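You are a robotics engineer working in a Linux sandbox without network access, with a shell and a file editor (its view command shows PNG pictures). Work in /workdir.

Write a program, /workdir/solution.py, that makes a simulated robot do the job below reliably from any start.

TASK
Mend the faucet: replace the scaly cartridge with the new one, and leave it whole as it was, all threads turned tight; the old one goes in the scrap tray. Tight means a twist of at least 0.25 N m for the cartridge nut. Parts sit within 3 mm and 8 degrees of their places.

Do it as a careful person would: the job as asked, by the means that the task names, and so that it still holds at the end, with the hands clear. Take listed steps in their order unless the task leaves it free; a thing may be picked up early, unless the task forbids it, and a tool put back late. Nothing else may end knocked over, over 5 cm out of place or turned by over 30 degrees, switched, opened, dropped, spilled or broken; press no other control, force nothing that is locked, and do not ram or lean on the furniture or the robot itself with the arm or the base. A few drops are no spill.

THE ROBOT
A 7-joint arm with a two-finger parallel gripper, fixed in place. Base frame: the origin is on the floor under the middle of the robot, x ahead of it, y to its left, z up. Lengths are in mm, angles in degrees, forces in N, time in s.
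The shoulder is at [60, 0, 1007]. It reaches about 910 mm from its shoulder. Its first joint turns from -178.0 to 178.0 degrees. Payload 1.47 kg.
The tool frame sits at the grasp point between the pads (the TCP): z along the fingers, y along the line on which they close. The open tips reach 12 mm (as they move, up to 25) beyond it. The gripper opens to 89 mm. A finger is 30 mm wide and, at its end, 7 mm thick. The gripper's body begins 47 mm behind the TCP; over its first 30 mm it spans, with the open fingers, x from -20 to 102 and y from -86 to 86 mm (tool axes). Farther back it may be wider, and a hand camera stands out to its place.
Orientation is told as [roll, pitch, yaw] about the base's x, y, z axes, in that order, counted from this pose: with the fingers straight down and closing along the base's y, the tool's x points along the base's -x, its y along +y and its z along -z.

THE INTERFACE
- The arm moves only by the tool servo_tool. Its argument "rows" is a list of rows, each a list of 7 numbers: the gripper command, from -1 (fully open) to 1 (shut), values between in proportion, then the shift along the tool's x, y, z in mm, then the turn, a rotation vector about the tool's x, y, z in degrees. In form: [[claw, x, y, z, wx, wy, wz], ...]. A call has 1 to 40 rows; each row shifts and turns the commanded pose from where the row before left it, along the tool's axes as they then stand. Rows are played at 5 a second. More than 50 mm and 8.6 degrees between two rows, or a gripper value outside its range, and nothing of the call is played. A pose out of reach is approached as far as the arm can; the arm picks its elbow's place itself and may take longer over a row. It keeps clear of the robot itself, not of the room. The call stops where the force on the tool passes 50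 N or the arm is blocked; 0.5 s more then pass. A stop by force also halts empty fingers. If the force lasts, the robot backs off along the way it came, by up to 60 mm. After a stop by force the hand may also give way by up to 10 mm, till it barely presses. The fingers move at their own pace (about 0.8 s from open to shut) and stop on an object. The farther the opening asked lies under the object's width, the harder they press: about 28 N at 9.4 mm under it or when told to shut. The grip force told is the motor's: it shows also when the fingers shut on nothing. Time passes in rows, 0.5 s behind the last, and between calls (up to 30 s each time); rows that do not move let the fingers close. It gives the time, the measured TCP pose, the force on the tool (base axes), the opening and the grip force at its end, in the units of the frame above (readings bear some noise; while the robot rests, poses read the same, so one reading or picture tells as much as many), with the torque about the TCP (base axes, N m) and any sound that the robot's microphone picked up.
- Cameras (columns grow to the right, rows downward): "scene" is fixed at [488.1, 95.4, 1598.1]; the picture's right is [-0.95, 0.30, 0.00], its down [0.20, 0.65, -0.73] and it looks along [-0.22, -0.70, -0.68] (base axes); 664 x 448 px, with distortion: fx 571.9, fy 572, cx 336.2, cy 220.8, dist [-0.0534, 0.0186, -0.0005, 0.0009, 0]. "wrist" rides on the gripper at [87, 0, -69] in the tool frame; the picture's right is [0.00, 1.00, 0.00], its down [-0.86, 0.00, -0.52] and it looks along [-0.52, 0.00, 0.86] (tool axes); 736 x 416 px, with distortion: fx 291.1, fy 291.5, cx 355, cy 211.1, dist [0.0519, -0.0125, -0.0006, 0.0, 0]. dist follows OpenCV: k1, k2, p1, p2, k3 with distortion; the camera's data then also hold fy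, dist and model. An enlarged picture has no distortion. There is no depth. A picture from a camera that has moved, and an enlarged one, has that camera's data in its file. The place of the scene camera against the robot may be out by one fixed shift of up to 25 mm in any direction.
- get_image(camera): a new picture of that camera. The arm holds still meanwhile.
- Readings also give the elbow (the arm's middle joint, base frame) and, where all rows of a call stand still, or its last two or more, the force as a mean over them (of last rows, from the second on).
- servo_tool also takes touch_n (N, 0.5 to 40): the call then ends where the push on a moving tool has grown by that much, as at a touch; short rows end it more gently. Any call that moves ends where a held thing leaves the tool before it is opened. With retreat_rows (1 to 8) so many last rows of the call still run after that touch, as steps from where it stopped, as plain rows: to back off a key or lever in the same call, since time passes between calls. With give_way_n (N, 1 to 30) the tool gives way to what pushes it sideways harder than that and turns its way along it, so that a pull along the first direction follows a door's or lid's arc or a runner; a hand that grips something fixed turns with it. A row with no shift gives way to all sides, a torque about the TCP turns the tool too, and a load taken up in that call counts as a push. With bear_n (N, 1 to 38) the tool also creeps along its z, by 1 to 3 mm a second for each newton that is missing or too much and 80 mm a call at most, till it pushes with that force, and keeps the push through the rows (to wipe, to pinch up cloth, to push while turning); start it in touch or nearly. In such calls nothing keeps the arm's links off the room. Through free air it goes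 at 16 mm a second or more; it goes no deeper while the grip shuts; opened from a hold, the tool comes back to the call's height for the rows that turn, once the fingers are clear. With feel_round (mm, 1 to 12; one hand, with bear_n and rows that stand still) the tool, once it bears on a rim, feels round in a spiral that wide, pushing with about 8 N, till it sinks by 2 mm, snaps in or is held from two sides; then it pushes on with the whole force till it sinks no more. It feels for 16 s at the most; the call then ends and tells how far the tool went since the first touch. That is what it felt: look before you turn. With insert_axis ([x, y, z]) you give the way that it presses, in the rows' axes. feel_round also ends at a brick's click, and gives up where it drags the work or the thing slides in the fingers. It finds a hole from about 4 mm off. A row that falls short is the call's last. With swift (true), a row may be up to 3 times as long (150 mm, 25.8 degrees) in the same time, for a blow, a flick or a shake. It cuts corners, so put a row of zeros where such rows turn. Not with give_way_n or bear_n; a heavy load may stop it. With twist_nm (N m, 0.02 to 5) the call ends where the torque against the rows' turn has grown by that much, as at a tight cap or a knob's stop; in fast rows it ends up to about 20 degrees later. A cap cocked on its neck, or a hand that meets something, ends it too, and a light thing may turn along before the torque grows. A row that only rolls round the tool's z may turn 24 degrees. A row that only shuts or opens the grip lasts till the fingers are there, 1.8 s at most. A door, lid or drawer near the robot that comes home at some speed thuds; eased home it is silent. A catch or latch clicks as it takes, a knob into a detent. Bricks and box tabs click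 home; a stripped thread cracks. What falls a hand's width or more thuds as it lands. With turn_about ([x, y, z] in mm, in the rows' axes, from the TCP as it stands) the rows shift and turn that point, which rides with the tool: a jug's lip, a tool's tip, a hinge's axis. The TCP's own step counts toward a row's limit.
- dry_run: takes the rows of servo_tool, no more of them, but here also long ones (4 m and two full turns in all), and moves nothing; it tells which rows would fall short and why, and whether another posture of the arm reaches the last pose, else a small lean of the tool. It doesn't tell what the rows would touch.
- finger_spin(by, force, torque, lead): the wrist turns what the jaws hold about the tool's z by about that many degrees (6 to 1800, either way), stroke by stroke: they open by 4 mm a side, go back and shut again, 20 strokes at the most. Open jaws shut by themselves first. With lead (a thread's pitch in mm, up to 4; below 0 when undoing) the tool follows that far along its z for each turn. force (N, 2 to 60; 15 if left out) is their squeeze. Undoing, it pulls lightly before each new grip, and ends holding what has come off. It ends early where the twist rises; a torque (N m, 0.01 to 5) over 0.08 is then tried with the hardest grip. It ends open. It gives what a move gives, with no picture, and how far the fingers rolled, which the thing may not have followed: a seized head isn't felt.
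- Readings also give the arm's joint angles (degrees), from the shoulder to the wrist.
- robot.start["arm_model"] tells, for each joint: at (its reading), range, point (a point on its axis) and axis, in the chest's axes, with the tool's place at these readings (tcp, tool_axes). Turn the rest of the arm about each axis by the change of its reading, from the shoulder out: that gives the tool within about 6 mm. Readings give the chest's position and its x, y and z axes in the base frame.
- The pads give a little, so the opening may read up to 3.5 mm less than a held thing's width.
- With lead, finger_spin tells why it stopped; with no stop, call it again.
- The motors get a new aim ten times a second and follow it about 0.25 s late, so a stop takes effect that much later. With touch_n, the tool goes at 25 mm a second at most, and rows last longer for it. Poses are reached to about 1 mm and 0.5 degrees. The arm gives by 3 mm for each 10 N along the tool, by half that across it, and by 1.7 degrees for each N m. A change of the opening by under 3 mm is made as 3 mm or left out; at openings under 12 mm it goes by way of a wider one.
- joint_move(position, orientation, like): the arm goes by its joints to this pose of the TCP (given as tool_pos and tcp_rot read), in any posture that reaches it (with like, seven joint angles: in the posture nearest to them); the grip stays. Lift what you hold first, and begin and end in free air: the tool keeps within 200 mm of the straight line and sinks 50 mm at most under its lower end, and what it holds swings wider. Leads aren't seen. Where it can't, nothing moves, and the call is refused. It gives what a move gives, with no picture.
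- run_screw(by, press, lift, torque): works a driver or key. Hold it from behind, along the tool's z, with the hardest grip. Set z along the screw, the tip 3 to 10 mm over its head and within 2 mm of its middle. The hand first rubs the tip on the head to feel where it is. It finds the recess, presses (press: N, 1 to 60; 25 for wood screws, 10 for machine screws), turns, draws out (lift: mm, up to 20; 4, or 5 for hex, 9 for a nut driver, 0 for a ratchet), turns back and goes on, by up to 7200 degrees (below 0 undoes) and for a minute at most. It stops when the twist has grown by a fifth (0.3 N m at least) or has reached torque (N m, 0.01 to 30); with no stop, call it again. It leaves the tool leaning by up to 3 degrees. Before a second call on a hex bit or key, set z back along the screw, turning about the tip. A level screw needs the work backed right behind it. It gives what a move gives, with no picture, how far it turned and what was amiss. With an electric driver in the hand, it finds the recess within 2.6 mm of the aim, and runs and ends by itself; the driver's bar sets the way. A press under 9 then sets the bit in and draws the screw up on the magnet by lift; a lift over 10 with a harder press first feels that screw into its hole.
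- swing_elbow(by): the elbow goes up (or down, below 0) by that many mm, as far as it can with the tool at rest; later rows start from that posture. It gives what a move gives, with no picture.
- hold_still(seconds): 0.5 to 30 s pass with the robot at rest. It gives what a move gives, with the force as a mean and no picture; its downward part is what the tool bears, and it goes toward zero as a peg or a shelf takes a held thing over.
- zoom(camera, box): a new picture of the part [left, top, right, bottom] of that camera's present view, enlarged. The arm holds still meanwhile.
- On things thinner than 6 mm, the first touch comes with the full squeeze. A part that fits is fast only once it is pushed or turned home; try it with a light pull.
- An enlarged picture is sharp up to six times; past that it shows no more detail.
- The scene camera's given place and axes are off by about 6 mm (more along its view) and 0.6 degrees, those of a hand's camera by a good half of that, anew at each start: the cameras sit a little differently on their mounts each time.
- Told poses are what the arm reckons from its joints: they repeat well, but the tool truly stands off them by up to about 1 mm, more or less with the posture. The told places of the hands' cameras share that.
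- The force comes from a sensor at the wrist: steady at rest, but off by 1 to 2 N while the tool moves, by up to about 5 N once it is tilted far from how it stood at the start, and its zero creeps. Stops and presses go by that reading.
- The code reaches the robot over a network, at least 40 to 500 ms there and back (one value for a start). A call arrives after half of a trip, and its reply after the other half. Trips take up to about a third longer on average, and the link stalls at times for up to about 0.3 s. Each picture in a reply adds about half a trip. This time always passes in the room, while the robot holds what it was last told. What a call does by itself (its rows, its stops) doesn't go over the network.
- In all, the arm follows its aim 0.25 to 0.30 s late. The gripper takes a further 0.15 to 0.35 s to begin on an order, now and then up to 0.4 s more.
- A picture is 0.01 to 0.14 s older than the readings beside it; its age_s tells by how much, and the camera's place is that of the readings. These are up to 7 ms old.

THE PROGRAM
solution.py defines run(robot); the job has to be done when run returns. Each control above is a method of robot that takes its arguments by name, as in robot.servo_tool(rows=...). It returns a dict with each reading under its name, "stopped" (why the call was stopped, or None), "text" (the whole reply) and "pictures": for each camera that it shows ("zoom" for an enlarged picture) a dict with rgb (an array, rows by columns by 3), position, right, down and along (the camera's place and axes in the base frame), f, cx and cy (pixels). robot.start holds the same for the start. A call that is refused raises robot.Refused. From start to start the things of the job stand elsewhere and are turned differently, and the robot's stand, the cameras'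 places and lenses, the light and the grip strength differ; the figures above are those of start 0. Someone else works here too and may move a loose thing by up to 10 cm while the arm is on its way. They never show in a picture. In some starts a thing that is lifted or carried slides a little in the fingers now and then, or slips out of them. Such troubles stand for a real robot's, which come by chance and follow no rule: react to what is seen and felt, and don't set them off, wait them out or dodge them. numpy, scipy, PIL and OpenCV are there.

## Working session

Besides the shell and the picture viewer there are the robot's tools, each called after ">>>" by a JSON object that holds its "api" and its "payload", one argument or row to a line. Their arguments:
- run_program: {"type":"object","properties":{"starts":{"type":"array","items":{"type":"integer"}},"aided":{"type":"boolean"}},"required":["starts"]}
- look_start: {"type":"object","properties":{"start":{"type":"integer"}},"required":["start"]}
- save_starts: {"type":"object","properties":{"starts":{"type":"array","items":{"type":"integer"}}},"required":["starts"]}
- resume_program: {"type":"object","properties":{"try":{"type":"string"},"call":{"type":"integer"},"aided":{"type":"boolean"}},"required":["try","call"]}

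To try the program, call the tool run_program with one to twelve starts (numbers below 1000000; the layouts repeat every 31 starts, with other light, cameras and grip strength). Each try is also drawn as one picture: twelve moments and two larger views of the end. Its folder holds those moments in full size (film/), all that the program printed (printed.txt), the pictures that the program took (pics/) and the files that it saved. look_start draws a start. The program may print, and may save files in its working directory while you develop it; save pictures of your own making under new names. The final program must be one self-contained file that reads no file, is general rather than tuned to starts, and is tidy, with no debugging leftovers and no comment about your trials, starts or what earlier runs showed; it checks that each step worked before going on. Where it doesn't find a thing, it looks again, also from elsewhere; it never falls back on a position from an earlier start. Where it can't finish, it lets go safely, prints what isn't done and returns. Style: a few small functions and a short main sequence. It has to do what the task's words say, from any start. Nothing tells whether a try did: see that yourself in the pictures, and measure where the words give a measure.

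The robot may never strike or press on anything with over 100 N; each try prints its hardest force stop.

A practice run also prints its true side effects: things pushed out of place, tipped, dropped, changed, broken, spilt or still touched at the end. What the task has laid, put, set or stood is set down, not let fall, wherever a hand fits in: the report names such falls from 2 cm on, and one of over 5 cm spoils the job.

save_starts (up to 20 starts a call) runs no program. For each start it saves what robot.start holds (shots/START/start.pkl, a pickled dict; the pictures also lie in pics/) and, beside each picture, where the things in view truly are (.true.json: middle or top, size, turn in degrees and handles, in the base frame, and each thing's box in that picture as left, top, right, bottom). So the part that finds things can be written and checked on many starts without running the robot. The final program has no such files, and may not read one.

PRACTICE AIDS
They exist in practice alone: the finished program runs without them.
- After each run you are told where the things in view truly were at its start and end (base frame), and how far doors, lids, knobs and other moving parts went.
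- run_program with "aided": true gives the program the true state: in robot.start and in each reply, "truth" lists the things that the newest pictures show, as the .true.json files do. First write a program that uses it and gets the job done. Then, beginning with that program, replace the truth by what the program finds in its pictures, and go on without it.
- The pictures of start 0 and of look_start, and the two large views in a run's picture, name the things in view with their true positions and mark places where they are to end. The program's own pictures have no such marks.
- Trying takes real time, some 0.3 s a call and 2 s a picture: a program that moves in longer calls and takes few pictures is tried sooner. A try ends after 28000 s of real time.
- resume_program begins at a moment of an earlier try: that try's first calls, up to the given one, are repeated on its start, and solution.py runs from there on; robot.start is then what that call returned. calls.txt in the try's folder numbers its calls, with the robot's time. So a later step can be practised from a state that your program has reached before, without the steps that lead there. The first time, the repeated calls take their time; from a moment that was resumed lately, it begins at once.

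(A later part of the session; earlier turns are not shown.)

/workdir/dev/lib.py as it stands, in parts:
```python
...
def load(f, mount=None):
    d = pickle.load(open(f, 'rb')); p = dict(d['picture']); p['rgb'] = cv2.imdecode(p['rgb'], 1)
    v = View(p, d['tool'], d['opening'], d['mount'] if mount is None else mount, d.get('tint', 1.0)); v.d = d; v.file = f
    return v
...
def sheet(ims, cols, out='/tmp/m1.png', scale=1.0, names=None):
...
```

```bash
cd /workdir; grep -v "^\[2[6-9]\|^\[30" runs/022_start2/log.txt | cut -c1-210 | head -330
```

```text
[31 t33]   see_tray -> [-252.5   33.1   -0. ] true [265.0, -652.0, 824.0] [ 265.49 -650.5   819.39]
[31 t33] search the new cartridge
[33 t42]   go -> 19 [  2.4  30.2 230.2] sw -0 err [-0.2  0.2 -0.3 -0.1 -0.1  0.2] F [-0.4, 0.1, 0.1] w 88.8  
[34 t42]   measure_faucet -> 0.36 [ 469.36 -497.85  819.39] 44.3
[35 t42]   measure -> the new cartridge v35 True first 0.72 best 0.72 n1 [-108.7   53.8   38.2] slant 0.4 yaw 1 | err [ 0.  -0.2 -2.4] true slant 0
[35 t42]   set_up -> mount [-0.95 -0.74  0.87  0.19 -0.04  0.04] faucet [ 469.36 -497.85  819.39] turn 1.3
[35 t42] transfer =========== the handle
[35 t42] find the handle
[36 t52]   go -> 14 [  0.3  -0.3 216.7] sw 95 err [ 0.3  0.3  0.1 -0.   0.  -0. ] F [0.0, -0.4, 0.0] w 88.8  
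[38 t53]   measure_faucet -> 0.38 [ 469.36 -497.85  819.39] 44.3
[38 t53]   measure -> the handle v38 True first 0.84 best 0.84 n1 [  0.2  -0.4 164.2] slant 2.5 yaw 45 | err [-0.2 -0.1 -0.8] true slant 2
[38 t53] take the handle
[38 t53] reach_for the handle
[40 t56]   go -> 2 [  0.8  -0.1 216. ] sw 95 err [ 0.1 -0.2 -0.2 -0.1  0.1 -0.1] F [-0.4, -0.4, -0.2] w 60.0  
[41 t59]   go -> 1 [  0.7   0.1 174.3] sw 95 err [ 0.1 -0.4  0.7 -0.1  0.1 -0.1] F [-0.1, -0.3, 0.1] w 60.0  
[43 t62]   go -> 1 [  2.1   0.1 205.1] sw 95 err [-0.1 -1.   1.6  0.  -0.   0. ] F [-0.6, -0.1, -0.3] w 43.6  
[43 t62] set_aside 
[44 t62]   measure -> the handle v44 True first 0.74 best 0.74 n1 HELD lean -0.7 [  0.8   0.6 194.1] slant 1.7 yaw 45 | err [-0.6  0.3 -1.3] true slant 1
[45 t68]   go -> 16 [212.8   1.8  47.6] sw 90 err [-0.5  0.5 -0.1  0.  -0.4  0.2] F [-0.1, -0.7, -0.4] w 43.6  
[46 t68]   measure -> the handle v46 True first 0.76 best 0.76 n1 HELD lean -0.9 [211.7   2.1  36.1] slant 0.2 yaw 59 | err [-0.7  0.3 -1.5] true slant 0
[47 t70]   go -> 1 [212.6   1.6  35.7] sw 90 err [-0.1  0.1  0.3  0.1 -0.2  0.1] F [-0.2, -0.5, -0.3] w 43.6  
[48 t72]   go -> 1 [213.    1.3  25. ] sw 90 err [ 0.1  0.5 -4.1 -0.   0.2 -0.4] F [-0.4, -0.4, 0.7] w 43.6 TOUCH 
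[48 t72] let_go 
[50 t74]   go -> 1 [213.4   1.4  67.3] sw 90 err [ 0.4  0.  -0.4  0.  -0.   0. ] F [0.0, -0.6, 0.2] w 58.0  
[50 t74] find the handle
[51 t76]   go -> 3 [212.1   1.8  66.6] sw 91 err [ 0.2 -0.1  0.2  0.2  0.1 -0.1] F [-0.2, -0.3, 0.1] w 58.0  
[53 t77]   measure -> the handle v53 True first 0.85 best 0.85 n1 [212.6   2.2  14. ] slant 0.4 yaw 59 | err [-1.1 -0.1 -0.7] true slant 0
[53 t77] transfer =========== the cover ring
[53 t77] find the cover ring
[54 t82]   go -> 13 [ -0.4   0.7 184.8] sw 125 err [ 0.  -0.8  0.2 -0.3 -0.   0.3] F [-0.1, -0.4, 0.2] w 74.0  
[56 t84]   measure_faucet -> 0.45 [ 469.78 -497.92  819.17] 44.0
[56 t84]   measure -> the cover ring v56 True first 0.80 best 0.80 n1 [ -0.3  -0.2 139.8] slant 0.4 yaw 42 | err [-0.3 -0.2 -1.1] true slant 0
[56 t84] take the cover ring
[56 t84] reach_for the cover ring
[58 t90]   go -> 18 [  0.2  -0.8 185.3] sw 3 err [ 0.6 -0.5 -0.  -0.1  0.1 -0.2] F [-0.2, -0.6, 0.2] w 64.8  
[59 t91]   go -> 2 [ -1.    0.1 185.4] sw 3 err [-0.4  0.6 -0.1 -0.1  0.1 -0.3] F [0.1, -0.5, 0.1] w 64.8  
[60 t93]   go -> 1 [ -0.3   0.1 156.3] sw 2 err [-0.3  0.   0.3 -0.1 -0.4  0.2] F [-0.3, -0.5, 0.1] w 64.8  
[62 t97]   go -> 1 [ -0.2  -0.2 205. ] sw 2 err [-0.1  0.2  0.1  0.  -0.  -0. ] F [-0.2, -0.3, 0.3] w 48.8  pop
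[62 t97] set_aside 
[63 t97]   measure -> the cover ring v63 True first 0.87 best 0.87 n1 HELD lean -0.3 [ -0.7   1.  187.8] slant 0.6 yaw 42 | err [-1.5  1.3 -2. ] true slant 0
[64 t103]   go -> 18 [180.3  75.9  48.1] sw -0 err [ 1.1 -0.5 -0.8  0.1  0.1  0.1] F [-0.5, -0.6, -0.1] w 48.8  
[65 t103]   measure -> the cover ring v65 True first 0.84 best 0.84 n1 HELD lean -0.2 [179.3  76.8  30.7] slant 0.2 yaw 57 | err [-1.5  0.9 -1.1] true slant 1
[66 t105]   go -> 1 [180.1  75.9  34.6] sw -0 err [-0.   0.2  1.   0.1  0.   0.1] F [-0.3, -0.1, 0.1] w 48.8  
[67 t107]   go -> 1 [180.1  75.6  24.3] sw -0 err [ 0.3  0.3 -3.7  0.1  0.   0.1] F [-0.3, -0.1, 0.4] w 48.8 TOUCH 
[67 t107] let_go 
[69 t110]   go -> 1 [180.1  75.6  51.7] sw -0 err [ 0.   0.   0.5 -0.  -0.  -0. ] F [-0.2, -0.3, -0.1] w 63.2  
[69 t110] find the cover ring
[70 t111]   go -> 3 [178.7  76.2  52.7] sw 0 err [ 0.2  0.4 -0.5 -0.  -0.2  0.2] F [-0.2, -0.3, 0.4] w 63.2  
[72 t112]   measure -> the cover ring v72 True first 0.91 best 0.91 n1 [179.5  76.    7.4] slant 0.3 yaw 57 | err [-1.8  0.4 -1.4] true slant 0
[72 t112] transfer =========== the cartridge nut
[72 t112] find the cartridge nut
[73 t117]   go -> 12 [ -0.2  -1.3 182.7] sw 5 err [ 1.3  0.2  0.2  0.1 -0.2 -0.3] F [-0.2, -0.1, -0.1] w 78.8  
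[75 t118]   measure_faucet -> 0.57 [ 469.34 -498.31  819.36] 42.8
[75 t118]   measure -> the cartridge nut v75 True first 0.87 best 0.87 n1 [  0.1  -0.1 133.2] slant 0.7 yaw 75 | err [-0.5 -0.3 -0.5] true slant 0
[75 t118] take the cartridge nut
[75 t118] reach_for the cartridge nut
[77 t122]   go -> 2 [ -0.1  -0.2 183.3] sw 6 err [ 0.3  0.1  0.7 -0.1  0.  -0. ] F [-0.4, -0.2, -0.1] w 52.0  
[78 t124]   go -> 1 [  0.3   0.3 157.5] sw 6 err [-0.1 -0.3 -0.3 -0.1  0.  -0. ] F [-0.3, -0.5, 0.1] w 52.0  
[80 t196]   spin -> tool_pos: [470.2, -498.1, 980.7] | tcp_rot: [0.1, 0.2, -74.3] | ft_force: [-0.5, -0.3, 0.4] | mean force: [-0.46, -0.24, 0.5] | torque: [0.03, -0.09, 0.0] | gripper_width: 53.6 | gripper_for
[81 t228]   spin -> tool_pos: [471.0, -498.4, 987.3] | tcp_rot: [-0.4, 0.2, -74.1] | ft_force: [-0.1, -0.6, -0.2] | torque: [0.08, -0.02, 0.0] | gripper_width: 35.6 | gripper_force: 28.2 | joint angles: [-55.9,
[83 t231]   go -> 1 [  1.2  -1.  215.2] sw 156 err [-0.2  0.5 -0.  -0.   0.  -0. ] F [-0.3, -0.3, -0.2] w 35.6  
[83 t231] set_aside 
[84 t231]   measure -> the cartridge nut v84 True first 0.81 best 0.81 n1 HELD lean -0.4 [  0.4  -0.  189.7] slant 0.6 yaw -134 | err [-0.4 -0.1 -0.9] true slant 0
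[85 t238]   go -> 25 [369.6  67.6  57.3] sw 120 err [ 0.2 -0.5  0.5 -0.  -0.1 -0. ] F [-0.2, -0.3, -0.4] w 35.6  
[86 t238]   measure -> the cartridge nut v86 True first 0.89 best 0.89 n1 HELD lean -0.3 [369.   67.9  32.3] slant 0.7 yaw -137 | err [-0.8  0.  -0.3] true slant 1
[87 t240]   go -> 1 [369.7  67.5  45.8] sw 120 err [ 0.   0.1 -0.5 -0.1 -0.2 -0.1] F [-0.4, -0.7, -0.1] w 35.6  
[88 t242]   go -> 1 [370.   67.4  36.2] sw 120 err [ 0.   0.4 -5.9  0.2  0.2 -0.1] F [-0.4, -0.3, 0.7] w 35.6 TOUCH 
[88 t242] let_go 
[90 t244]   go -> 1 [369.5  67.9  61.7] sw 120 err [ 0.3 -0.7  0.1  0.  -0.  -0. ] F [-0.1, -0.6, 0.3] w 49.6  
[90 t244] find the cartridge nut
[91 t248]   go -> 10 [369.8  67.4  61.6] sw 60 err [ 0.6  0.5  0.2 -0.2  0.2  0.2] F [-0.3, -0.1, 0.2] w 49.6  
[93 t249]   measure -> the cartridge nut v93 True first 0.92 best 0.92 n1 [369.   68.2  10.5] slant 0.4 yaw -137 | err [-1.   0.3 -0.1] true slant 0
[93 t249] transfer =========== the old cartridge
[93 t249] find the old cartridge
[94 t255]   go -> 21 [ -0.4  -1.2 212.3] sw 48 err [ 0.6  1.2 -0.4  0.2 -0.2 -0. ] F [-0.1, -0.4, 0.5] w 65.6  
[96 t257]   measure_faucet -> 0.45 [ 469.81 -497.89  819.97] 44.2
[96 t257]   measure -> the old cartridge v96 True first 0.68 best 0.68 n1 [ -0.3   0.3 129.2] slant 0.3 yaw 44 | err [-0.6  0.1 -0.9] true slant 0
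[96 t257] take the old cartridge
[96 t257] reach_for the old cartridge
[98 t260]   go -> 2 [  0.4   0.4 210.4] sw 35 err [ 0.3 -0.7  0.5 -0.   0.1  0. ] F [0.0, -0.2, 0.4] w 40.8  
[99 t263]   go -> 1 [ -1.4  -0.  159. ] sw 35 err [-0.2  1.1 -0.2 -0.   0.1  0. ] F [0.0, -0.4, 0.2] w 40.8  
[101 t266]   go -> 1 [ -1.3   0.1 209.8] sw 35 err [ 0.  -0.1  0.3 -0.1 -0.  -0. ] F [0.2, -0.3, -0.2] w 24.8  
[101 t266] discard 
[102 t266]   measure -> the old cartridge v102 True first 0.69 best 0.69 n1 HELD lean -0.4 [ -1.6  -0.  179.5] slant 0.8 yaw 44 | err [-1.3 -0.  -1.6] true slant 0
[103 t272]   go -> 18 [-252.7   32.8  112.3] sw 30 err [-0.3  0.2 -0.5 -0.   0.2 -0.4] F [-0.1, -0.3, -0.6] w 24.8  
[104 t272]   see_tray -> [-254.7   34.    -0.6] true [265.0, -652.0, 824.0] [ 263.34 -650.91  819.39]
[105 t276]   go -> 1 [-252.7   31.9   73.4] sw 30 err [  0.5   0.3 -11.6   0.1   0.2   0.1] F [-0.2, -0.5, 0.2] w 24.8 TOUCH 
[105 t276] let_go 
[107 t279]   go -> 1 [-252.3   32.9  124.6] sw 30 err [-1.1 -0.6  0.2 -0.4  0.1  0. ] F [0.0, -0.4, 0.2] w 38.4  
[107 t279] find the old cartridge
[108 t282]   go -> 6 [-253.1   31.8  125.4] sw -0 err [ 0.3 -0.3 -0.6  0.4 -0.   0.1] F [-0.1, 0.2, -0.1] w 38.4  
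[110 t283]   measure -> the old cartridge v110 True first 0.68 best 0.68 n1 [-253.1   31.4   43.4] slant 0.3 yaw 18 | err [-0.6  0.3 -0.6] true slant 0
[110 t283] transfer =========== the new cartridge
[110 t283] find the new cartridge
[111 t286]   go -> 10 [-109.3   54.8  118.8] sw -28 err [-0.5  0.7  0.5 -0.   0.2 -0.1] F [-0.2, -0.5, 0.2] w 54.5  
[113 t288]   measure -> the new cartridge v113 True first 0.74 best 0.74 n1 [-108.7   54.7   38.6] slant 0.4 yaw -1 | err [-0.3  0.6 -1.4] true slant 0
[113 t288] take the new cartridge
[113 t288] reach_for the new cartridge
[115 t291]   go -> 2 [-108.6   54.6  119.7] sw -30 err [ 0.1 -0.2  0.7 -0.2  0.1  0. ] F [0.0, -0.3, 0.0] w 40.4  
[116 t294]   go -> 1 [-109.1   54.1   57. ] sw -30 err [ 0.8 -0.1  0.3  0.1 -0.3  0.1] F [-0.3, -0.3, 0.2] w 40.4  
[118 t297]   go -> 1 [-109.1   54.3   67.4] sw -30 err [-0.2  0.1  0.9  0.   0.  -0. ] F [-0.2, -0.3, -0.7] w 24.8  
[118 t297] mount 
[119 t297]   measure -> the new cartridge v119 True first 0.74 best 0.74 n1 HELD lean -0.4 [-109.1   55.6   48.4] slant 0.6 yaw -1 | err [-1.1  1.  -0.6] true slant 0
[120 t301]   go -> 11 [  1.   -2.1 199.2] sw -26 err [ 0.3 -1.  -0.2 -0.3 -0.   0.2] F [-0.2, -0.7, -0.2] w 24.8  
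[121 t301]   measure -> the new cartridge v121 True first 0.70 best 0.70 n1 HELD lean -0.4 [  0.6  -0.6 179.5] slant 0.3 yaw 14 | err [-0.3  0.1 -1.5] true slant 1
[121 t301]   measure_faucet -> 0.43 [ 469.85 -498.51  819.84] 43.6
[122 t303]   go -> 1 [  0.1  -1.4 196.8] sw -26 err [ 0.1  0.2 -0.1  0.1 -0.3  0. ] F [-0.2, -0.3, -0.5] w 24.8  
[123 t307]   go -> 1 [  0.4  -1.1 158.5] sw -26 err [-0.3  0.1  0.2  0.3  0.2  0. ] F [-0.1, -0.3, -0.4] w 24.8  
[123 t307] let_go 
[125 t310]   go -> 1 [  0.2  -1.4 220.9] sw -26 err [ 0.3  0.1 -0.5  0.  -0.   0. ] F [-0.1, -0.3, 0.3] w 38.8  
[125 t310] find the new cartridge
[126 t312]   go -> 3 [  0.5   0.6 219.9] sw -26 err [-0.4 -0.2  0.7  0.3  0.1 -0.3] F [0.1, -0.5, 0.2] w 38.8  
[128 t313]   measure_faucet -> 0.45 [ 470.   -498.39  819.94] 45.0
[128 t313]   measure -> the new cartridge v128 True first 0.22 best 0.67 n15 [  0.3   0.2 129. ] slant 0.3 yaw 15 | err [-0.9  0.9 -1. ] true slant 0
[128 t313] tighten 
[128 t313] transfer =========== the cartridge nut
[128 t313] find the cartridge nut
[129 t320]   go -> 21 [370.6  54.9  60.3] sw 0 err [-0.7 -0.1  0.3  0.  -0.2  0.1] F [-0.1, -0.4, 0.3] w 54.5  
[131 t322]   measure -> the cartridge nut v131 True first 0.92 best 0.92 n1 [371.4  54.4   9.8] slant 0.3 yaw -137 | err [-0.7  0.6 -0.2] true slant 0
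[131 t322] take the cartridge nut
[131 t322] reach_for the cartridge nut
[133 t325]   go -> 2 [371.7  53.5  60.6] sw -0 err [ 1.   0.  -0.2 -0.1 -0.   0. ] F [0.1, -0.2, 0.0] w 51.6  
[134 t327]   go -> 1 [371.5  55.3  33.8] sw -0 err [-0.7 -0.6  0.1 -0.1 -0.   0. ] F [-0.3, -0.4, -0.1] w 51.6  
[136 t330]   go -> 1 [371.1  55.2  44. ] sw -0 err [ 0.2  0.3 -0.1  0.3 -0.2  0. ] F [-0.3, -0.6, -0.4] w 35.6  
[136 t330] mount 
[137 t330]   measure -> the cartridge nut v137 True first 0.83 best 0.83 n1 HELD lean 0.2 [371.5  54.9  19.5] slant 0.7 yaw -137 | err [-1.   0.  -0.5] true slant 0
[138 t337]   go -> 24 [ -0.2   0.9 211. ] sw 3 err [-0.3  0.3  0.6  0.1  0.  -0.1] F [0.1, -0.3, -0.4] w 35.6  
[139 t337]   measure -> the cartridge nut v139 True first 0.87 best 0.87 n1 HELD lean 0.2 [ -1.1   0.2 187.1] slant 0.0 yaw -167 | err [-0.9 -0.   0. ] true slant 0
[139 t337]   measure_faucet -> 0.41 [ 469.79 -498.53  820.08] 43.6
[140 t339]   go -> 1 [  1.1   1.  208.1] sw 3 err [-0.3 -0.2 -0.1  0.   0.   0. ] F [0.1, -0.5, -0.2] w 35.6  
[141 t343]   go -> 1 [  0.2   0.5 163.5] sw 3 err [ 0.2  0.7 -4.5  0.   0.2  0. ] F [-0.3, -0.1, -0.4] w 35.6 TOUCH 
[141 t343] let_go 
[143 t346]   go -> 1 [  0.3   0.6 190.3] sw 3 err [-0.1 -0.1 -0.1  0.   0.  -0. ] F [-0.1, -0.3, 0.1] w 49.6  
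[143 t346] find the cartridge nut
[144 t347]   go -> 3 [ -0.3   0.4 189.9] sw 3 err [-0.5 -0.3  0.2 -0.2  0.1  0. ] F [0.2, -0.3, -0.1] w 49.6  
[146 t349]   measure_faucet -> 0.53 [ 469.59 -498.57  820.11] 42.6
[146 t349]   measure -> the cartridge nut v146 True first 0.88 best 0.88 n1 [  0.2   0.4 136.8] slant 0.6 yaw -168 | err [-0.5 -0.2 -0.1] true slant 0
[146 t349] reach_for the cartridge nut
[148 t352]   go -> 2 [ -0.4   0.1 187.7] sw 3 err [ 0.4  0.4 -0.1  0.2  0.1  0.1] F [-0.2, -0.3, 0.0] w 51.6  
[149 t354]   go -> 1 [ -0.    0.7 161.3] sw 3 err [-0.1  0.   0.5  0.2 -0.   0.1] F [0.1, -0.4, 0.3] w 51.6  
[151 t424]   spin -> tool_pos: [470.8, -497.9, 979.0] | tcp_rot: [0.0, -0.4, -38.0] | ft_force: [-0.1, -0.6, 0.2] | mean force: [-0.11, -0.39, 0.12] | torque: [0.09, -0.03, -0.01] | gripper_width: 53.6 | grippe
[151 t424] let_go 
[153 t427]   go -> 1 [  1.  -0. 193.] sw -167 err [ 0.3 -0.2  0.9 -0.   0.  -0. ] F [-0.3, -0.5, -0.2] w 67.7  
[153 t427] find the cartridge nut
[154 t431]   go -> 16 [ -0.6  -0.4 183.8] sw -57 err [ 1.  -0.5 -0.3 -0.3  0.   0.1] F [0.0, -0.7, 0.0] w 67.7  
[156 t433]   measure_faucet -> 0.53 [ 469.69 -498.63  820.31] 44.7
[156 t433]   measure -> the cartridge nut v156 True first 0.85 best 0.85 n1 [  0.3   0.3 132.2] slant 0.7 yaw -158 | err [-0.3 -0.2 -0.5] true slant 0
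[156 t433] transfer =========== the cartridge nut
[156 t433] find the cartridge nut
[157 t436]   go -> 11 [  0.6   0.6 182.9] sw 12 err [ 0.1 -0.2  0.2  0.2 -0.2 -0.1] F [-0.1, -0.5, 0.2] w 64.8  
[159 t437]   measure_faucet -> 0.48 [ 469.58 -498.55  820.31] 46.1
[159 t437]   measure -> the cartridge nut v159 True first 0.86 best 0.86 n1 [  0.3   0.6 132. ] slant 0.7 yaw -158 | err [-0.6  0.1 -0.7] true slant 0
[159 t437] reach_for the cartridge nut
[161 t440]   go -> 2 [ -0.1   1.7 182.9] sw 13 err [-0.9  0.2  0.  -0.4 -0.1  0.1] F [0.0, -0.9, -0.2] w 51.6  
[162 t443]   go -> 1 [  0.3   0.4 156.4] sw 12 err [ 0.4 -0.2  0.7  0.1 -0.1  0.1] F [-0.1, -0.5, 0.3] w 51.6  
[164 t458]   spin -> tool_pos: [470.2, -497.9, 977.2] | tcp_rot: [-0.5, 0.1, 118.2] | ft_force: [0.0, -0.5, -0.2] | mean force: [0.11, -0.5, -0.11] | torque: [0.07, -0.01, 0.0] | gripper_width: 53.6 | gripper_f
[164 t458] let_go 
[166 t460]   go -> 1 [  1.1   0.6 192. ] sw -11 err [-0.6  0.  -0.1  0.  -0.   0. ] F [-0.1, -0.7, 0.1] w 67.7  
[166 t460] find the cartridge nut
[167 t463]   go -> 7 [  0.1   0.8 183.8] sw -48 err [-0.  -0.  -0.3 -0.2  0.   0.2] F [0.3, -0.2, 0.2] w 67.7  
[169 t464]   measure_faucet -> 0.54 [ 469.85 -498.71  819.97] 44.8
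[169 t464]   measure -> the cartridge nut v169 True first 0.86 best 0.86 n1 [  0.3   0.5 132.1] slant 0.3 yaw 177 | err [-0.3 -0.2 -0.9] true slant 0
[169 t464] press_ring 
[169 t464] transfer =========== the cover ring
[169 t464] find the cover ring
[170 t469]   go -> 12 [181.5  73.3  51.3] sw -30 err [ 0.5 -0.8  0.7  0.3 -0.1 -0. ] F [0.4, -0.6, 0.2] w 64.8  
[172 t470]   measure -> the cover ring v172 True first 0.90 best 0.90 n1 [181.5  74.2   6.7] slant 0.3 yaw 60 | err [-1.5  0.8 -1.3] true slant 0
[172 t470] take the cover ring
[172 t470] reach_for the cover ring
[174 t473]   go -> 2 [181.   74.3  53. ] sw -27 err [-0.1  0.5 -0.8 -0.1 -0.1  0.1] F [0.3, -0.6, -0.3] w 64.8  
[175 t476]   go -> 1 [182.1  74.3  23.9] sw -27 err [-0.4 -0.6  0.4 -0.1  0.3  0.1] F [-0.1, -0.8, 0.0] w 64.8  
[177 t479]   go -> 1 [182.   73.8  34.5] sw -27 err [ 0.6 -0.   0.1  0.   0.   0. ] F [-0.2, -0.9, -0.3] w 48.8  
[177 t479] mount 
[178 t479]   measure -> the cover ring v178 True first 0.89 best 0.89 n1 HELD lean 0.6 [181.1  74.2  17.2] slant 0.5 yaw 60 | err [-1.8  1.5 -0.8] true slant 0
[179 t484]   go -> 18 [  0.3  -0.7 202. ] sw -25 err [ 0.3  0.4  0.2  0.3 -0.2  0. ] F [0.3, -0.6, -0.3] w 48.8  
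[180 t484]   measure -> the cover ring v180 True first 0.87 best 0.87 n1 HELD lean 0.7 [ -0.5  -0.6 184.6] slant 0.3 yaw 44 | err [-1.1  1.6 -1.4] true slant 0
[180 t484]   measure_faucet -> 0.42 [ 469.81 -498.6   819.96] 44.4
[181 t486]   go -> 1 [  1.1   0.1 198.6] sw -25 err [-0.2 -0.1  0.7 -0.3 -0.2  0. ] F [0.0, -0.7, -0.6] w 48.8  
[182 t489]   go -> 1 [  0.8  -0.4 167. ] sw -25 err [  0.5  -0.2 -14.7  -0.1   0.3   0. ] F [0.1, -0.6, 0.2] w 48.8 TOUCH 
[183 t491]   go -> 1 [  1.1  -0.3 201.5] sw -25 err [-0.2 -0.1  0.8  0.  -0.  -0. ] F [-0.1, -0.7, -0.2] w 48.8  
[184 t492]   go -> 1 [  0.1  -0.2 202.3] sw -25 err [ 0.5  0.6  0.   0.1 -0.4 -0. ] F [0.2, -0.7, -0.3] w 48.8  
[185 t492]   measure -> the cover ring v185 True first 0.86 best 0.86 n1 HELD lean 4.1 [ -0.9  -0.2 185.3] slant 3.8 yaw 44 | err [-0.6  0.6 -0.7] true slant 3
[185 t492]   measure_faucet -> 0.43 [ 469.85 -498.6   819.95] 44.4
[186 t494]   go -> 1 [  2.1   0.6 200.1] sw -25 err [ 0.1 -0.7 -1.2  0.1  0.3 -0.2] F [0.3, -0.9, -0.3] w 48.8  
[187 t497]   go -> 1 [  1.9   0.4 166.4] sw -25 err [  1.4  -0.6 -14.5   0.1   0.2  -0.2] F [-0.1, 0.0, 0.1] w 48.8 TOUCH 
[188 t499]   go -> 1 [  1.6   0.3 201.7] sw -25 err [ 0.3  0.2  0.2 -0.2 -0.4  0. ] F [0.0, -0.9, -0.6] w 48.8  
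[189 t500]   go -> 1 [  1.7   0.6 201.8] sw -25 err [ 0.3 -0.4  0.1  0.1  0.2 -0. ] F [0.1, -0.5, -0.3] w 48.8  
[190 t500]   measure -> the cover ring v190 True first 0.87 best 0.87 n1 HELD lean 4.2 [  0.5   0.1 184.6] slant 0.1 yaw 45 | err [-0.9  0.8 -1.5] true slant 1
[190 t500]   measure_faucet -> 0.50 [ 469.75 -498.53  819.92] 44.6
[191 t502]   go -> 1 [  0.8   0.6 199.8] sw -25 err [ 0.2  0.5 -0.5  0.1  0.2  0. ] F [0.2, -0.7, -0.3] w 48.8  
[192 t506]   go -> 1 [  1.1   0.8 165.7] sw -25 err [  0.7   0.3 -13.5  -0.1  -0.2   0. ] F [0.0, -0.3, 0.0] w 48.8 TOUCH 
[193 t507]   go -> 1 [  1.2   1.  202.3] sw -25 err [-0.2  0.  -0.1 -0.  -0.   0. ] F [0.3, -0.6, -0.2] w 48.8  
[194 t508]   go -> 1 [  1.3   0.1 202.3] sw -25 err [ 0.3 -0.2 -0.  -0.1 -0.2 -0. ] F [0.1, -1.0, -0.2] w 48.8  
[195 t508]   measure -> the cover ring v195 True first 0.88 best 0.88 n1 HELD lean 6.3 [ -0.3  -0.6 185.1] slant 2.3 yaw 45 | err [-1.   0.8 -1. ] true slant 2
[195 t508]   measure_faucet -> 0.48 [ 469.67 -498.57  819.91] 44.5
[196 t510]   go -> 1 [  1.5   1.3 199. ] sw -25 err [ 0.1  0.4  0.1 -0.1  0.4 -0. ] F [0.1, -0.9, 0.0] w 48.8  
[197 t514]   go -> 1 [  1.5   1.3 166. ] sw -25 err [  1.7   0.3 -13.8  -0.    0.3  -0. ] F [-0.5, -0.2, 0.2] w 48.8 TOUCH 
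[198 t515]   go -> 1 [  1.6   1.5 202.3] sw -25 err [-0.2  0.  -0.2  0.2 -0.6 -0. ] F [0.2, -0.6, -0.2] w 48.8  
[198 t515] set_aside 
[199 t515]   measure -> the cover ring v199 True first 0.87 best 0.87 n1 HELD lean 6.4 [ -0.    0.2 185.5] slant 0.4 yaw 44 | err [-1.5  0.5 -1.6] true slant 0
[200 t520]   go -> 13 [-136.1   10.3   47. ] sw -30 err [ 0.8 -0.1 -0.7 -0.   0.1  0.2] F [-0.3, -0.5, -0.3] w 48.8  
[201 t520]   measure -> the cover ring v201 True first 0.89 best 0.89 n1 HELD lean 6.5 [-138.5   10.    30. ] slant 0.1 yaw 27 | err [-1.   1.5 -1.1] true slant 1
[202 t522]   go -> 1 [-136.2   10.3   34.3] sw -30 err [ 0.1  0.1  0.2  0.  -0.1 -0. ] F [0.2, -0.5, -0.2] w 48.8  
[203 t524]   go -> 1 [-136.    10.1   24.8] sw -30 err [ 0.7 -0.2 -5.3  0.  -0.1 -0. ] F [0.2, -0.6, 0.2] w 48.8 TOUCH 
[203 t524] let_go 
[205 t527]   go -> 1 [-135.7    9.7   54.5] sw -30 err [ 0.1 -0.5  0.1  0.   0.1 -0. ] F [-0.3, -0.3, 0.3] w 63.2  
[205 t527] find the cover ring
[206 t529]   go -> 6 [-138.6    9.9   52.9] sw -1 err [-0.1  0.2  0.2 -0.   0.1  0.1] F [0.3, -0.5, 0.1] w 63.2  
[208 t530]   measure -> the cover ring v208 True first 0.91 best 0.91 n1 [-139.1    9.     6.9] slant 0.2 yaw 26 | err [-0.8  0.3 -1.2] true slant 0
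[208 t530] take the cover ring
[208 t530] reach_for the cover ring
[210 t534]   go -> 2 [-138.6    9.9   52.9] sw -2 err [-1.  -0.2 -0.6 -0.1  0.2 -0.2] F [0.2, -0.8, -0.1] w 65.2  
[211 t536]   go -> 1 [-139.5    8.8   23.2] sw -1 err [ 0.3  0.3  1.2 -0.2 -0.3 -0.2] F [0.0, -0.4, 0.4] w 65.2  
[213 t539]   go -> 1 [-139.9    8.2   33.9] sw -2 err [ 0.6 -0.3  0.2 -0.  -0.  -0. ] F [-0.1, -0.3, -0.1] w 48.8  
[213 t539] mount 
[214 t539]   measure -> the cover ring v214 True first 0.85 best 0.85 n1 HELD lean 0.1 [-140.3    9.3   17.6] slant 0.9 yaw 26 | err [-0.9  0.7 -1.5] true slant 0
[215 t544]   go -> 14 [  1.4  -0.5 201.3] sw 1 err [-0.3 -0.4 -0.  -0.1  0.  -0. ] F [-0.1, -0.6, -0.2] w 48.8  
[216 t544]   measure -> the cover ring v216 True first 0.86 best 0.86 n1 HELD lean 0.1 [  0.3   1.  184.7] slant 0.1 yaw 41 | err [-1.8  1.4 -1.4] true slant 1
[216 t544]   measure_faucet -> 0.32 [ 469.67 -498.57  819.91] 44.5
[217 t546]   go -> 1 [  1.1  -1.7 199. ] sw 1 err [ 0.2 -0.2 -0.4 -0.1 -0.  -0. ] F [-0.1, -0.4, -0.2] w 48.8  
[218 t549]   go -> 1 [  0.8  -1.7 166.2] sw 1 err [  0.2   0.3 -14.6  -0.1  -0.1  -0. ] F [-0.3, -0.4, 0.8] w 48.8 TOUCH 
[219 t551]   go -> 1 [  0.4  -1.7 201. ] sw 1 err [ 0.1  0.3  0.6 -0.  -0.   0. ] F [0.2, -0.5, 0.0] w 48.8  
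[220 t552]   go -> 1 [  0.4  -1.8 202.2] sw 1 err [ 0.4  0.6 -0.6  0.4 -0.  -0. ] F [0.2, -0.8, 0.0] w 48.8  
[221 t552]   measure -> the cover ring v221 True first 0.87 best 0.87 n1 HELD lean 0.7 [ -0.2  -0.4 185.5] slant 0.6 yaw 41 | err [-1.2  1.  -1.6] true slant 0
[221 t552]   measure_faucet -> 0.32 [ 469.67 -498.57  819.91] 44.5
[222 t554]   go -> 1 [  0.7  -1.5 198.7] sw 1 err [ 0.3  0.  -0.  -0.2  0.   0.1] F [0.2, -0.2, -0.2] w 48.8  
[223 t558]   go -> 1 [  0.9   0.  156.5] sw 1 err [-1.2 -0.1 -4.9 -0.2  0.   0.1] F [-0.7, -0.2, 0.6] w 48.8 TOUCH 
[223 t558] let_go 
[225 t560]   go -> 1 [  1.3  -0.  185.8] sw 1 err [ 0.  -0.4 -0.2 -0.  -0.   0. ] F [-0.1, -0.2, -0.3] w 63.2  
[225 t560] find the cover ring
[226 t562]   go -> 3 [ -0.    1.2 185. ] sw 1 err [ 0.1  0.2  0.2  0.2  0.2 -0.1] F [-0.3, -0.4, -0.1] w 63.2  
[228 t563]   measure_faucet -> 0.37 [ 469.67 -498.57  819.91] 44.5
[228 t563]   measure -> the cover ring v228 True first 0.90 best 0.90 n1 [  0.4   0.3 140.3] slant 0.2 yaw 36 | err [-1.2 -0.1 -0.8] true slant 0
[229 t565]   go -> 1 [  1.    0.3 190.3] sw 1 err [-0.  -0.6  0.4 -0.   0.2  0. ] F [-0.1, -0.7, -0.3] w 79.2  
[231 t568]   go -> 1 [ -0.1   1.  176.8] sw 1 err [-0.7  0.5 -0.1 -0.   0.1  0. ] F [-0.3, -0.6, 0.4] w 31.2  
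[232 t572]   go -> 1 [ -0.5   1.  172.5] sw 1 err [ -0.7   1.  -31.8   0.    0.3  -0.1] F [-0.8, -0.6, 1.8] w 30.8 TOUCH snap
[233 t574]   go -> 1 [  1.1   0.1 211.5] sw 1 err [ 0.2 -0.7  1.2 -0.  -0.4 -0.1] F [-0.1, -0.7, -0.3] w 31.2  
[233 t574] transfer =========== the handle
[233 t574] find the handle
[234 t579]   go -> 16 [212.9   1.4  65.5] sw 90 err [-0.2  0.7  0.6  0.3 -0.1  0.1] F [-0.3, -0.1, -0.3] w 31.2  
[236 t580]   measure -> the handle v236 True first 0.83 best 0.83 n1 [213.2   2.2  13.8] slant 0.2 yaw 59 | err [-1.   0.2 -0.2] true slant 0
[236 t580] take the handle
[236 t580] reach_for the handle
[238 t584]   go -> 2 [212.9   1.5  66.8] sw 90 err [-0.4  0.6 -0.  -0.4 -0.1  0.3] F [-0.3, -1.0, -0.1] w 59.6  
[239 t586]   go -> 1 [213.    2.6  24.6] sw 91 err [-0.1 -0.5  0.3  0.1  0.  -0.2] F [0.0, -0.9, 0.0] w 59.6  
[241 t589]   go -> 1 [213.2   3.1  35.7] sw 91 err [ 0.1 -0.2 -0.5  0.1 -0.   0. ] F [-0.1, -0.4, -0.4] w 43.6  
[241 t589] mount 
[242 t589]   measure -> the handle v242 True first 0.78 best 0.78 n1 HELD lean 0.1 [212.2   4.   23.4] slant 0.3 yaw 59 | err [-0.9 -0.3 -0.6] true slant 0
[244 t595] TROUBLE in go: the handle slipped out of the fingers
[244 t595] recover 
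[244 t595] let_go 
[246 t598]   go -> 1 [115.3  -0.1 175.7] sw 95 err [ 0.2 -0.4 -0.5  0.  -0.   0. ] F [-0.2, -0.7, 0.0] w 38.8  
[246 t598] find the handle
[247 t600]   go -> 3 [113.8  -0.3 181.1] sw 95 err [-0.7  0.6 -0.1  0.1  0.   0.2] F [-0.1, -1.2, -0.1] w 38.8  
[249 t601]   measure -> the handle v249 False first 0.19 best 0.36 n29 [114.3   0.4 128. ] slant 0.2 yaw 54 | err [-31.2 -33.7 111. ] true slant 90
[249 t601] search the handle
[251 t611]   go -> 14 [112.   30.2 228.8] sw 0 err [-0.1 -0.3  0.7  0.   0.2 -0.3] F [-0.3, -0.6, -0.1] w 88.8  
[252 t611]   measure_faucet -> 0.34 [ 469.67 -498.57  819.91] 44.5
[253 t611]   measure -> the handle v253 False first 0.35 best 0.37 n29 [-81.2  19.   12.2] slant 4.2 yaw 30 | err [-174.5 -167.7   -3.2] true slant 90
[254 t611]   measure -> the handle v254 True first 0.33 best 0.58 n29 [164.8  24.2  20.4] slant 88.2 yaw 15 | err [-0.1  0.7 -3.2] true slant 90
[255 t629]   go -> 10 [164.7  25.   86.6] sw -39 err [-0.6  0.5 -0.9 -0.1 -0.5  0. ] F [-0.2, -0.9, -0.1] w 88.8  
[257 t630]   measure -> the handle v257 True first 0.78 best 0.78 n1 [164.2  25.   18.5] slant 89.3 yaw 15 | err [-1.2  0.9 -5.6] true slant 90
[257 t630] take the handle
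[257 t630] reach_for the handle
[257 t630] TROUBLE in reach_for: there is no room to grip the handle
[257 t630] recover 
[257 t630] let_go 
[259 t634]   go -> 1 [165.3  25.3 121.9] sw -40 err [-0.3 -0.5 -0.6  0.1 -0.   0. ] F [0.0, -0.9, -0.4] w 88.0  
[259 t634] find the handle
```

```bash
cd /workdir; ls runs/022_start2 | grep -v pkl; python - <<'E'
exec(open('/workdir/dev/lib.py').read())
fs=[f'runs/022_start2/v{n:03d}.pkl' for n in (236,242,252,254,257,268)]
vs=[load(f) for f in fs]
sheet([v.rgb for v in vs],2,names=fs)
E
grep -n "spin" runs/022_start2/log.txt | cut -c1-900
```

```text
calls.txt
film
film.png
log.txt
pics
printed.txt
solution.py
59:[80 t196]   spin -> tool_pos: [470.2, -498.1, 980.7] | tcp_rot: [0.1, 0.2, -74.3] | ft_force: [-0.5, -0.3, 0.4] | mean force: [-0.46, -0.24, 0.5] | torque: [0.03, -0.09, 0.0] | gripper_width: 53.6 | gripper_force: 0.1 | joint angles: [-56.1, 37.5, 9.2, 62.3, -5.5, 80.7, -153.6] | fingers rolled: -870.0 | strokes: 6
60:[81 t228]   spin -> tool_pos: [471.0, -498.4, 987.3] | tcp_rot: [-0.4, 0.2, -74.1] | ft_force: [-0.1, -0.6, -0.2] | torque: [0.08, -0.02, 0.0] | gripper_width: 35.6 | gripper_force: 28.2 | joint angles: [-55.9, 38.2, 9.5, 60.1, -6.2, 82.4, -153.5] | fingers rolled: -360.0 | strokes: 3 | stopped: it has come off its thread and is still held
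141:[151 t424]   spin -> tool_pos: [470.8, -497.9, 979.0] | tcp_rot: [0.0, -0.4, -38.0] | ft_force: [-0.1, -0.6, 0.2] | mean force: [-0.11, -0.39, 0.12] | torque: [0.09, -0.03, -0.01] | gripper_width: 53.6 | gripper_force: 0.1 | joint angles: [-27.7, 42.1, -39.8, 62.9, 25.8, 82.7, 155.3] | fingers rolled: 1070.0 | strokes: 7
156:[164 t458]   spin -> tool_pos: [470.2, -497.9, 977.2] | tcp_rot: [-0.5, 0.1, 118.2] | ft_force: [0.0, -0.5, -0.2] | mean force: [0.11, -0.5, -0.11] | torque: [0.07, -0.01, 0.0] | gripper_width: 53.6 | gripper_force: 0.2 | joint angles: [-41.8, 37.4, -14.7, 63.8, 9.5, 79.7, 6.6] | fingers rolled: 21.0 | strokes: 2 | stopped: the twist at the wrist rose to the torque asked for
```

View /tmp/m1.png

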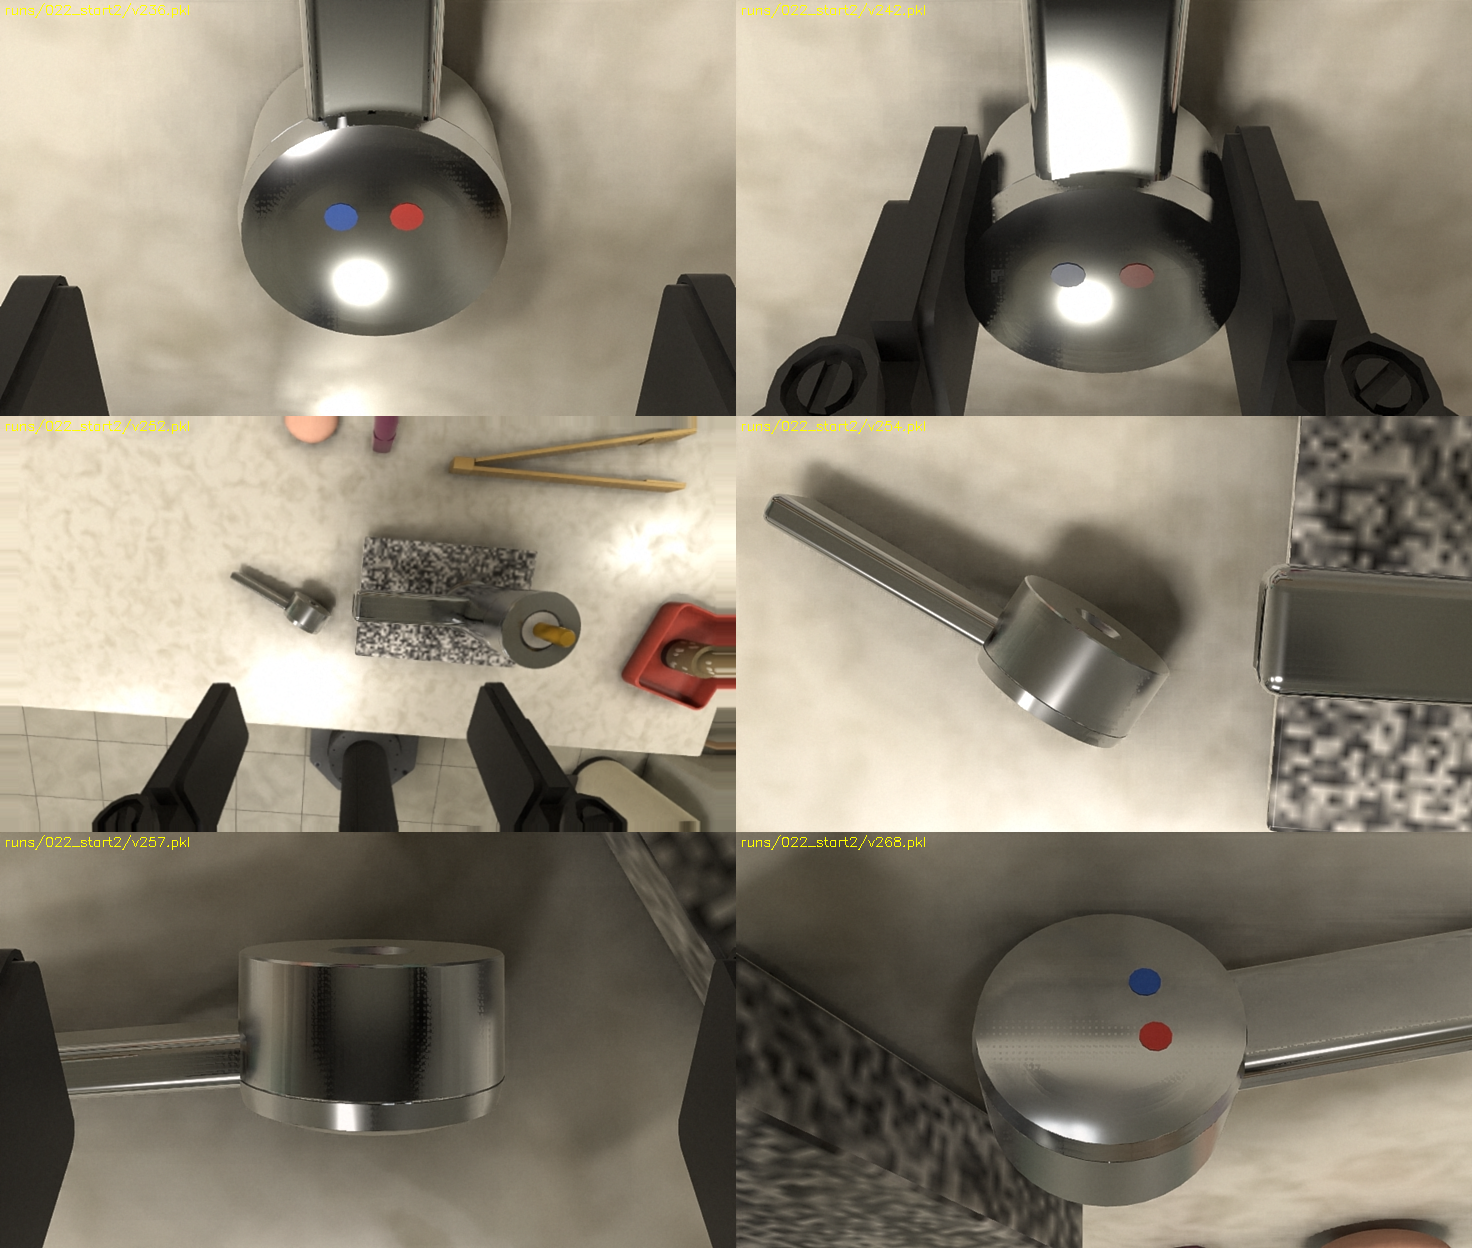

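```bash
cd /workdir; cp solution.py /tmp/dev_022.py; cat > solution.py <<'E'
def run(robot):
    r = robot.servo_tool(rows=[[1,0,0,0,0,0,0]]*2, bear_n=6, feel_round=3)
    print(r['text'])
    r = robot.hold_still(seconds=0.5)
    print(r['text'])
E
sed -n 180,184p runs/022_start2/calls.txt | cut -c1-200
```

```text
180 484.4 s zoom
181 485.9 s servo_tool
182 489.4 s servo_tool
183 491.1 s servo_tool
184 492.2 s servo_tool
```

>>> {"api": "resume_program", "payload": {
  "try": "runs/022_start2",
  "call": 182,
  "aided": true
}}

```text
start 2: the program ran to its end; ended at 494 s after 2 calls; force stops 0; side effects: mixer dome is still touched; picture: runs/023_start2/film.png
truly, at the start (base frame, mm): new cartridge middle [354.0, -535.0, 860.0], turned 24.0 degrees; faucet handle middle [493.0, -475.0, 983.0], turned -135.0 degrees; cover ring middle [470.0, -498.0, 960.0], turned -135.0 degrees; mixer scrap top [265.0, -652.0, 824.0], turned -62.0 degrees; spare faucet body middle [491.0, -478.0, 886.0], turned -135.0 degrees
truly, at the end (base frame, mm): new cartridge middle [471.0, -499.0, 950.0], turned 40.0 degrees; faucet handle middle [638.0, -320.0, 834.0], turned -121.0 degrees; cartridge nut middle [470.0, -498.0, 953.0], turned -33.0 degrees; cover ring middle [471.0, -499.0, 963.0], turned -135.0 degrees; scaly cartridge middle [267.0, -652.0, 864.0], turned -163.0 degrees; mixer scrap top [265.0, -652.0, 824.0], turned -62.0 degrees; spare faucet body middle [491.0, -478.0, 886.0], turned -135.0 degrees; lipstick cap middle [651.0, -537.0, 871.0], turned -135.0 degrees; towel tongs middle [507.0, -655.0, 828.0], turned -135.0 degrees; lipstick middle [651.0, -537.0, 853.0], turned -135.0 degrees; makeup sponge middle [711.0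, -498.0, 834.0]; scrap tray middle [265.0, -652.0, 831.0], turned -62.0 degrees; wax pot middle [826.0, -433.0, 864.0], turned -155.0 degrees
truly, parts that move: sprung arm of the tongs turns from 0 (shut) to 12 (open) degrees: 12 at the start, 12 to 12 on the way, 12 at the end; straightener arm turns from -9 (shut) to 0 (open) degrees: -9 at the start, -9 to -9 on the way, -9 at the end; hair dryer switch slides from 0 (shut) to 18 (open) mm: 0 at the start, 0 to 0 on the way, 0 at the end; right bench drawer slides from 0 (shut) to 400 (open) mm: 0 at the start, 0 to 0 on the way, 0 at the end; wax warmer dial turns from 0 (shut) to 180 (open) degrees: 0 at the start, 0 to 0 on the way, 0 at the end; middle bench drawer slides from 0 (shut) to 400 (open) mm: 0 at the start, 0 to 0 on the way, 0 at the end
clock: 493.2
tool_pos: [470.2, -497.1, 978.4]
tcp_rot: [-0.4, 0.8, 104.5]
ft_force: [-0.8, 0.2, 0.8]
mean force: [-0.68, 0.34, 3.99]
torque: [0.14, -0.02, -0.01]
gripper_width: 48.8
gripper_force: 27.9
joint angles: [-40.0, 36.8, -17.0, 65.1, 10.4, 78.6, 19.9]
elbow: [214.9, -150.1, 1212.2]
joints allow a turn about the tool's z of: [170.0, -210.0]
the tool went since the first touch: [-0.4, 0.9, -6.4]
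chest position: [-0.1, -0.0, 1007.2]
chest axes: [[1.0, 0.0, 0.0], [0.0, 1.0, 0.0], [0.0, 0.0, 1.0]]
stopped in row 2: it sank and bears again, or is held from two sides; the commanded pose is now the measured one
clock: 494.3
tool_pos: [470.2, -497.1, 978.4]
tcp_rot: [-0.4, 0.8, 104.5]
ft_force: [-0.7, 0.4, 0.5]
mean force: [-0.74, 0.31, 0.67]
torque: [0.12, -0.03, 0.0]
gripper_width: 48.8
gripper_force: 27.8
joint angles: [-40.0, 36.8, -17.0, 65.1, 10.4, 78.7, 19.9]
elbow: [216.1, -150.0, 1211.0]
chest position: [-0.1, -0.0, 1007.2]
chest axes: [[1.0, 0.0, 0.0], [0.0, 1.0, 0.0], [0.0, 0.0, 1.0]]
```

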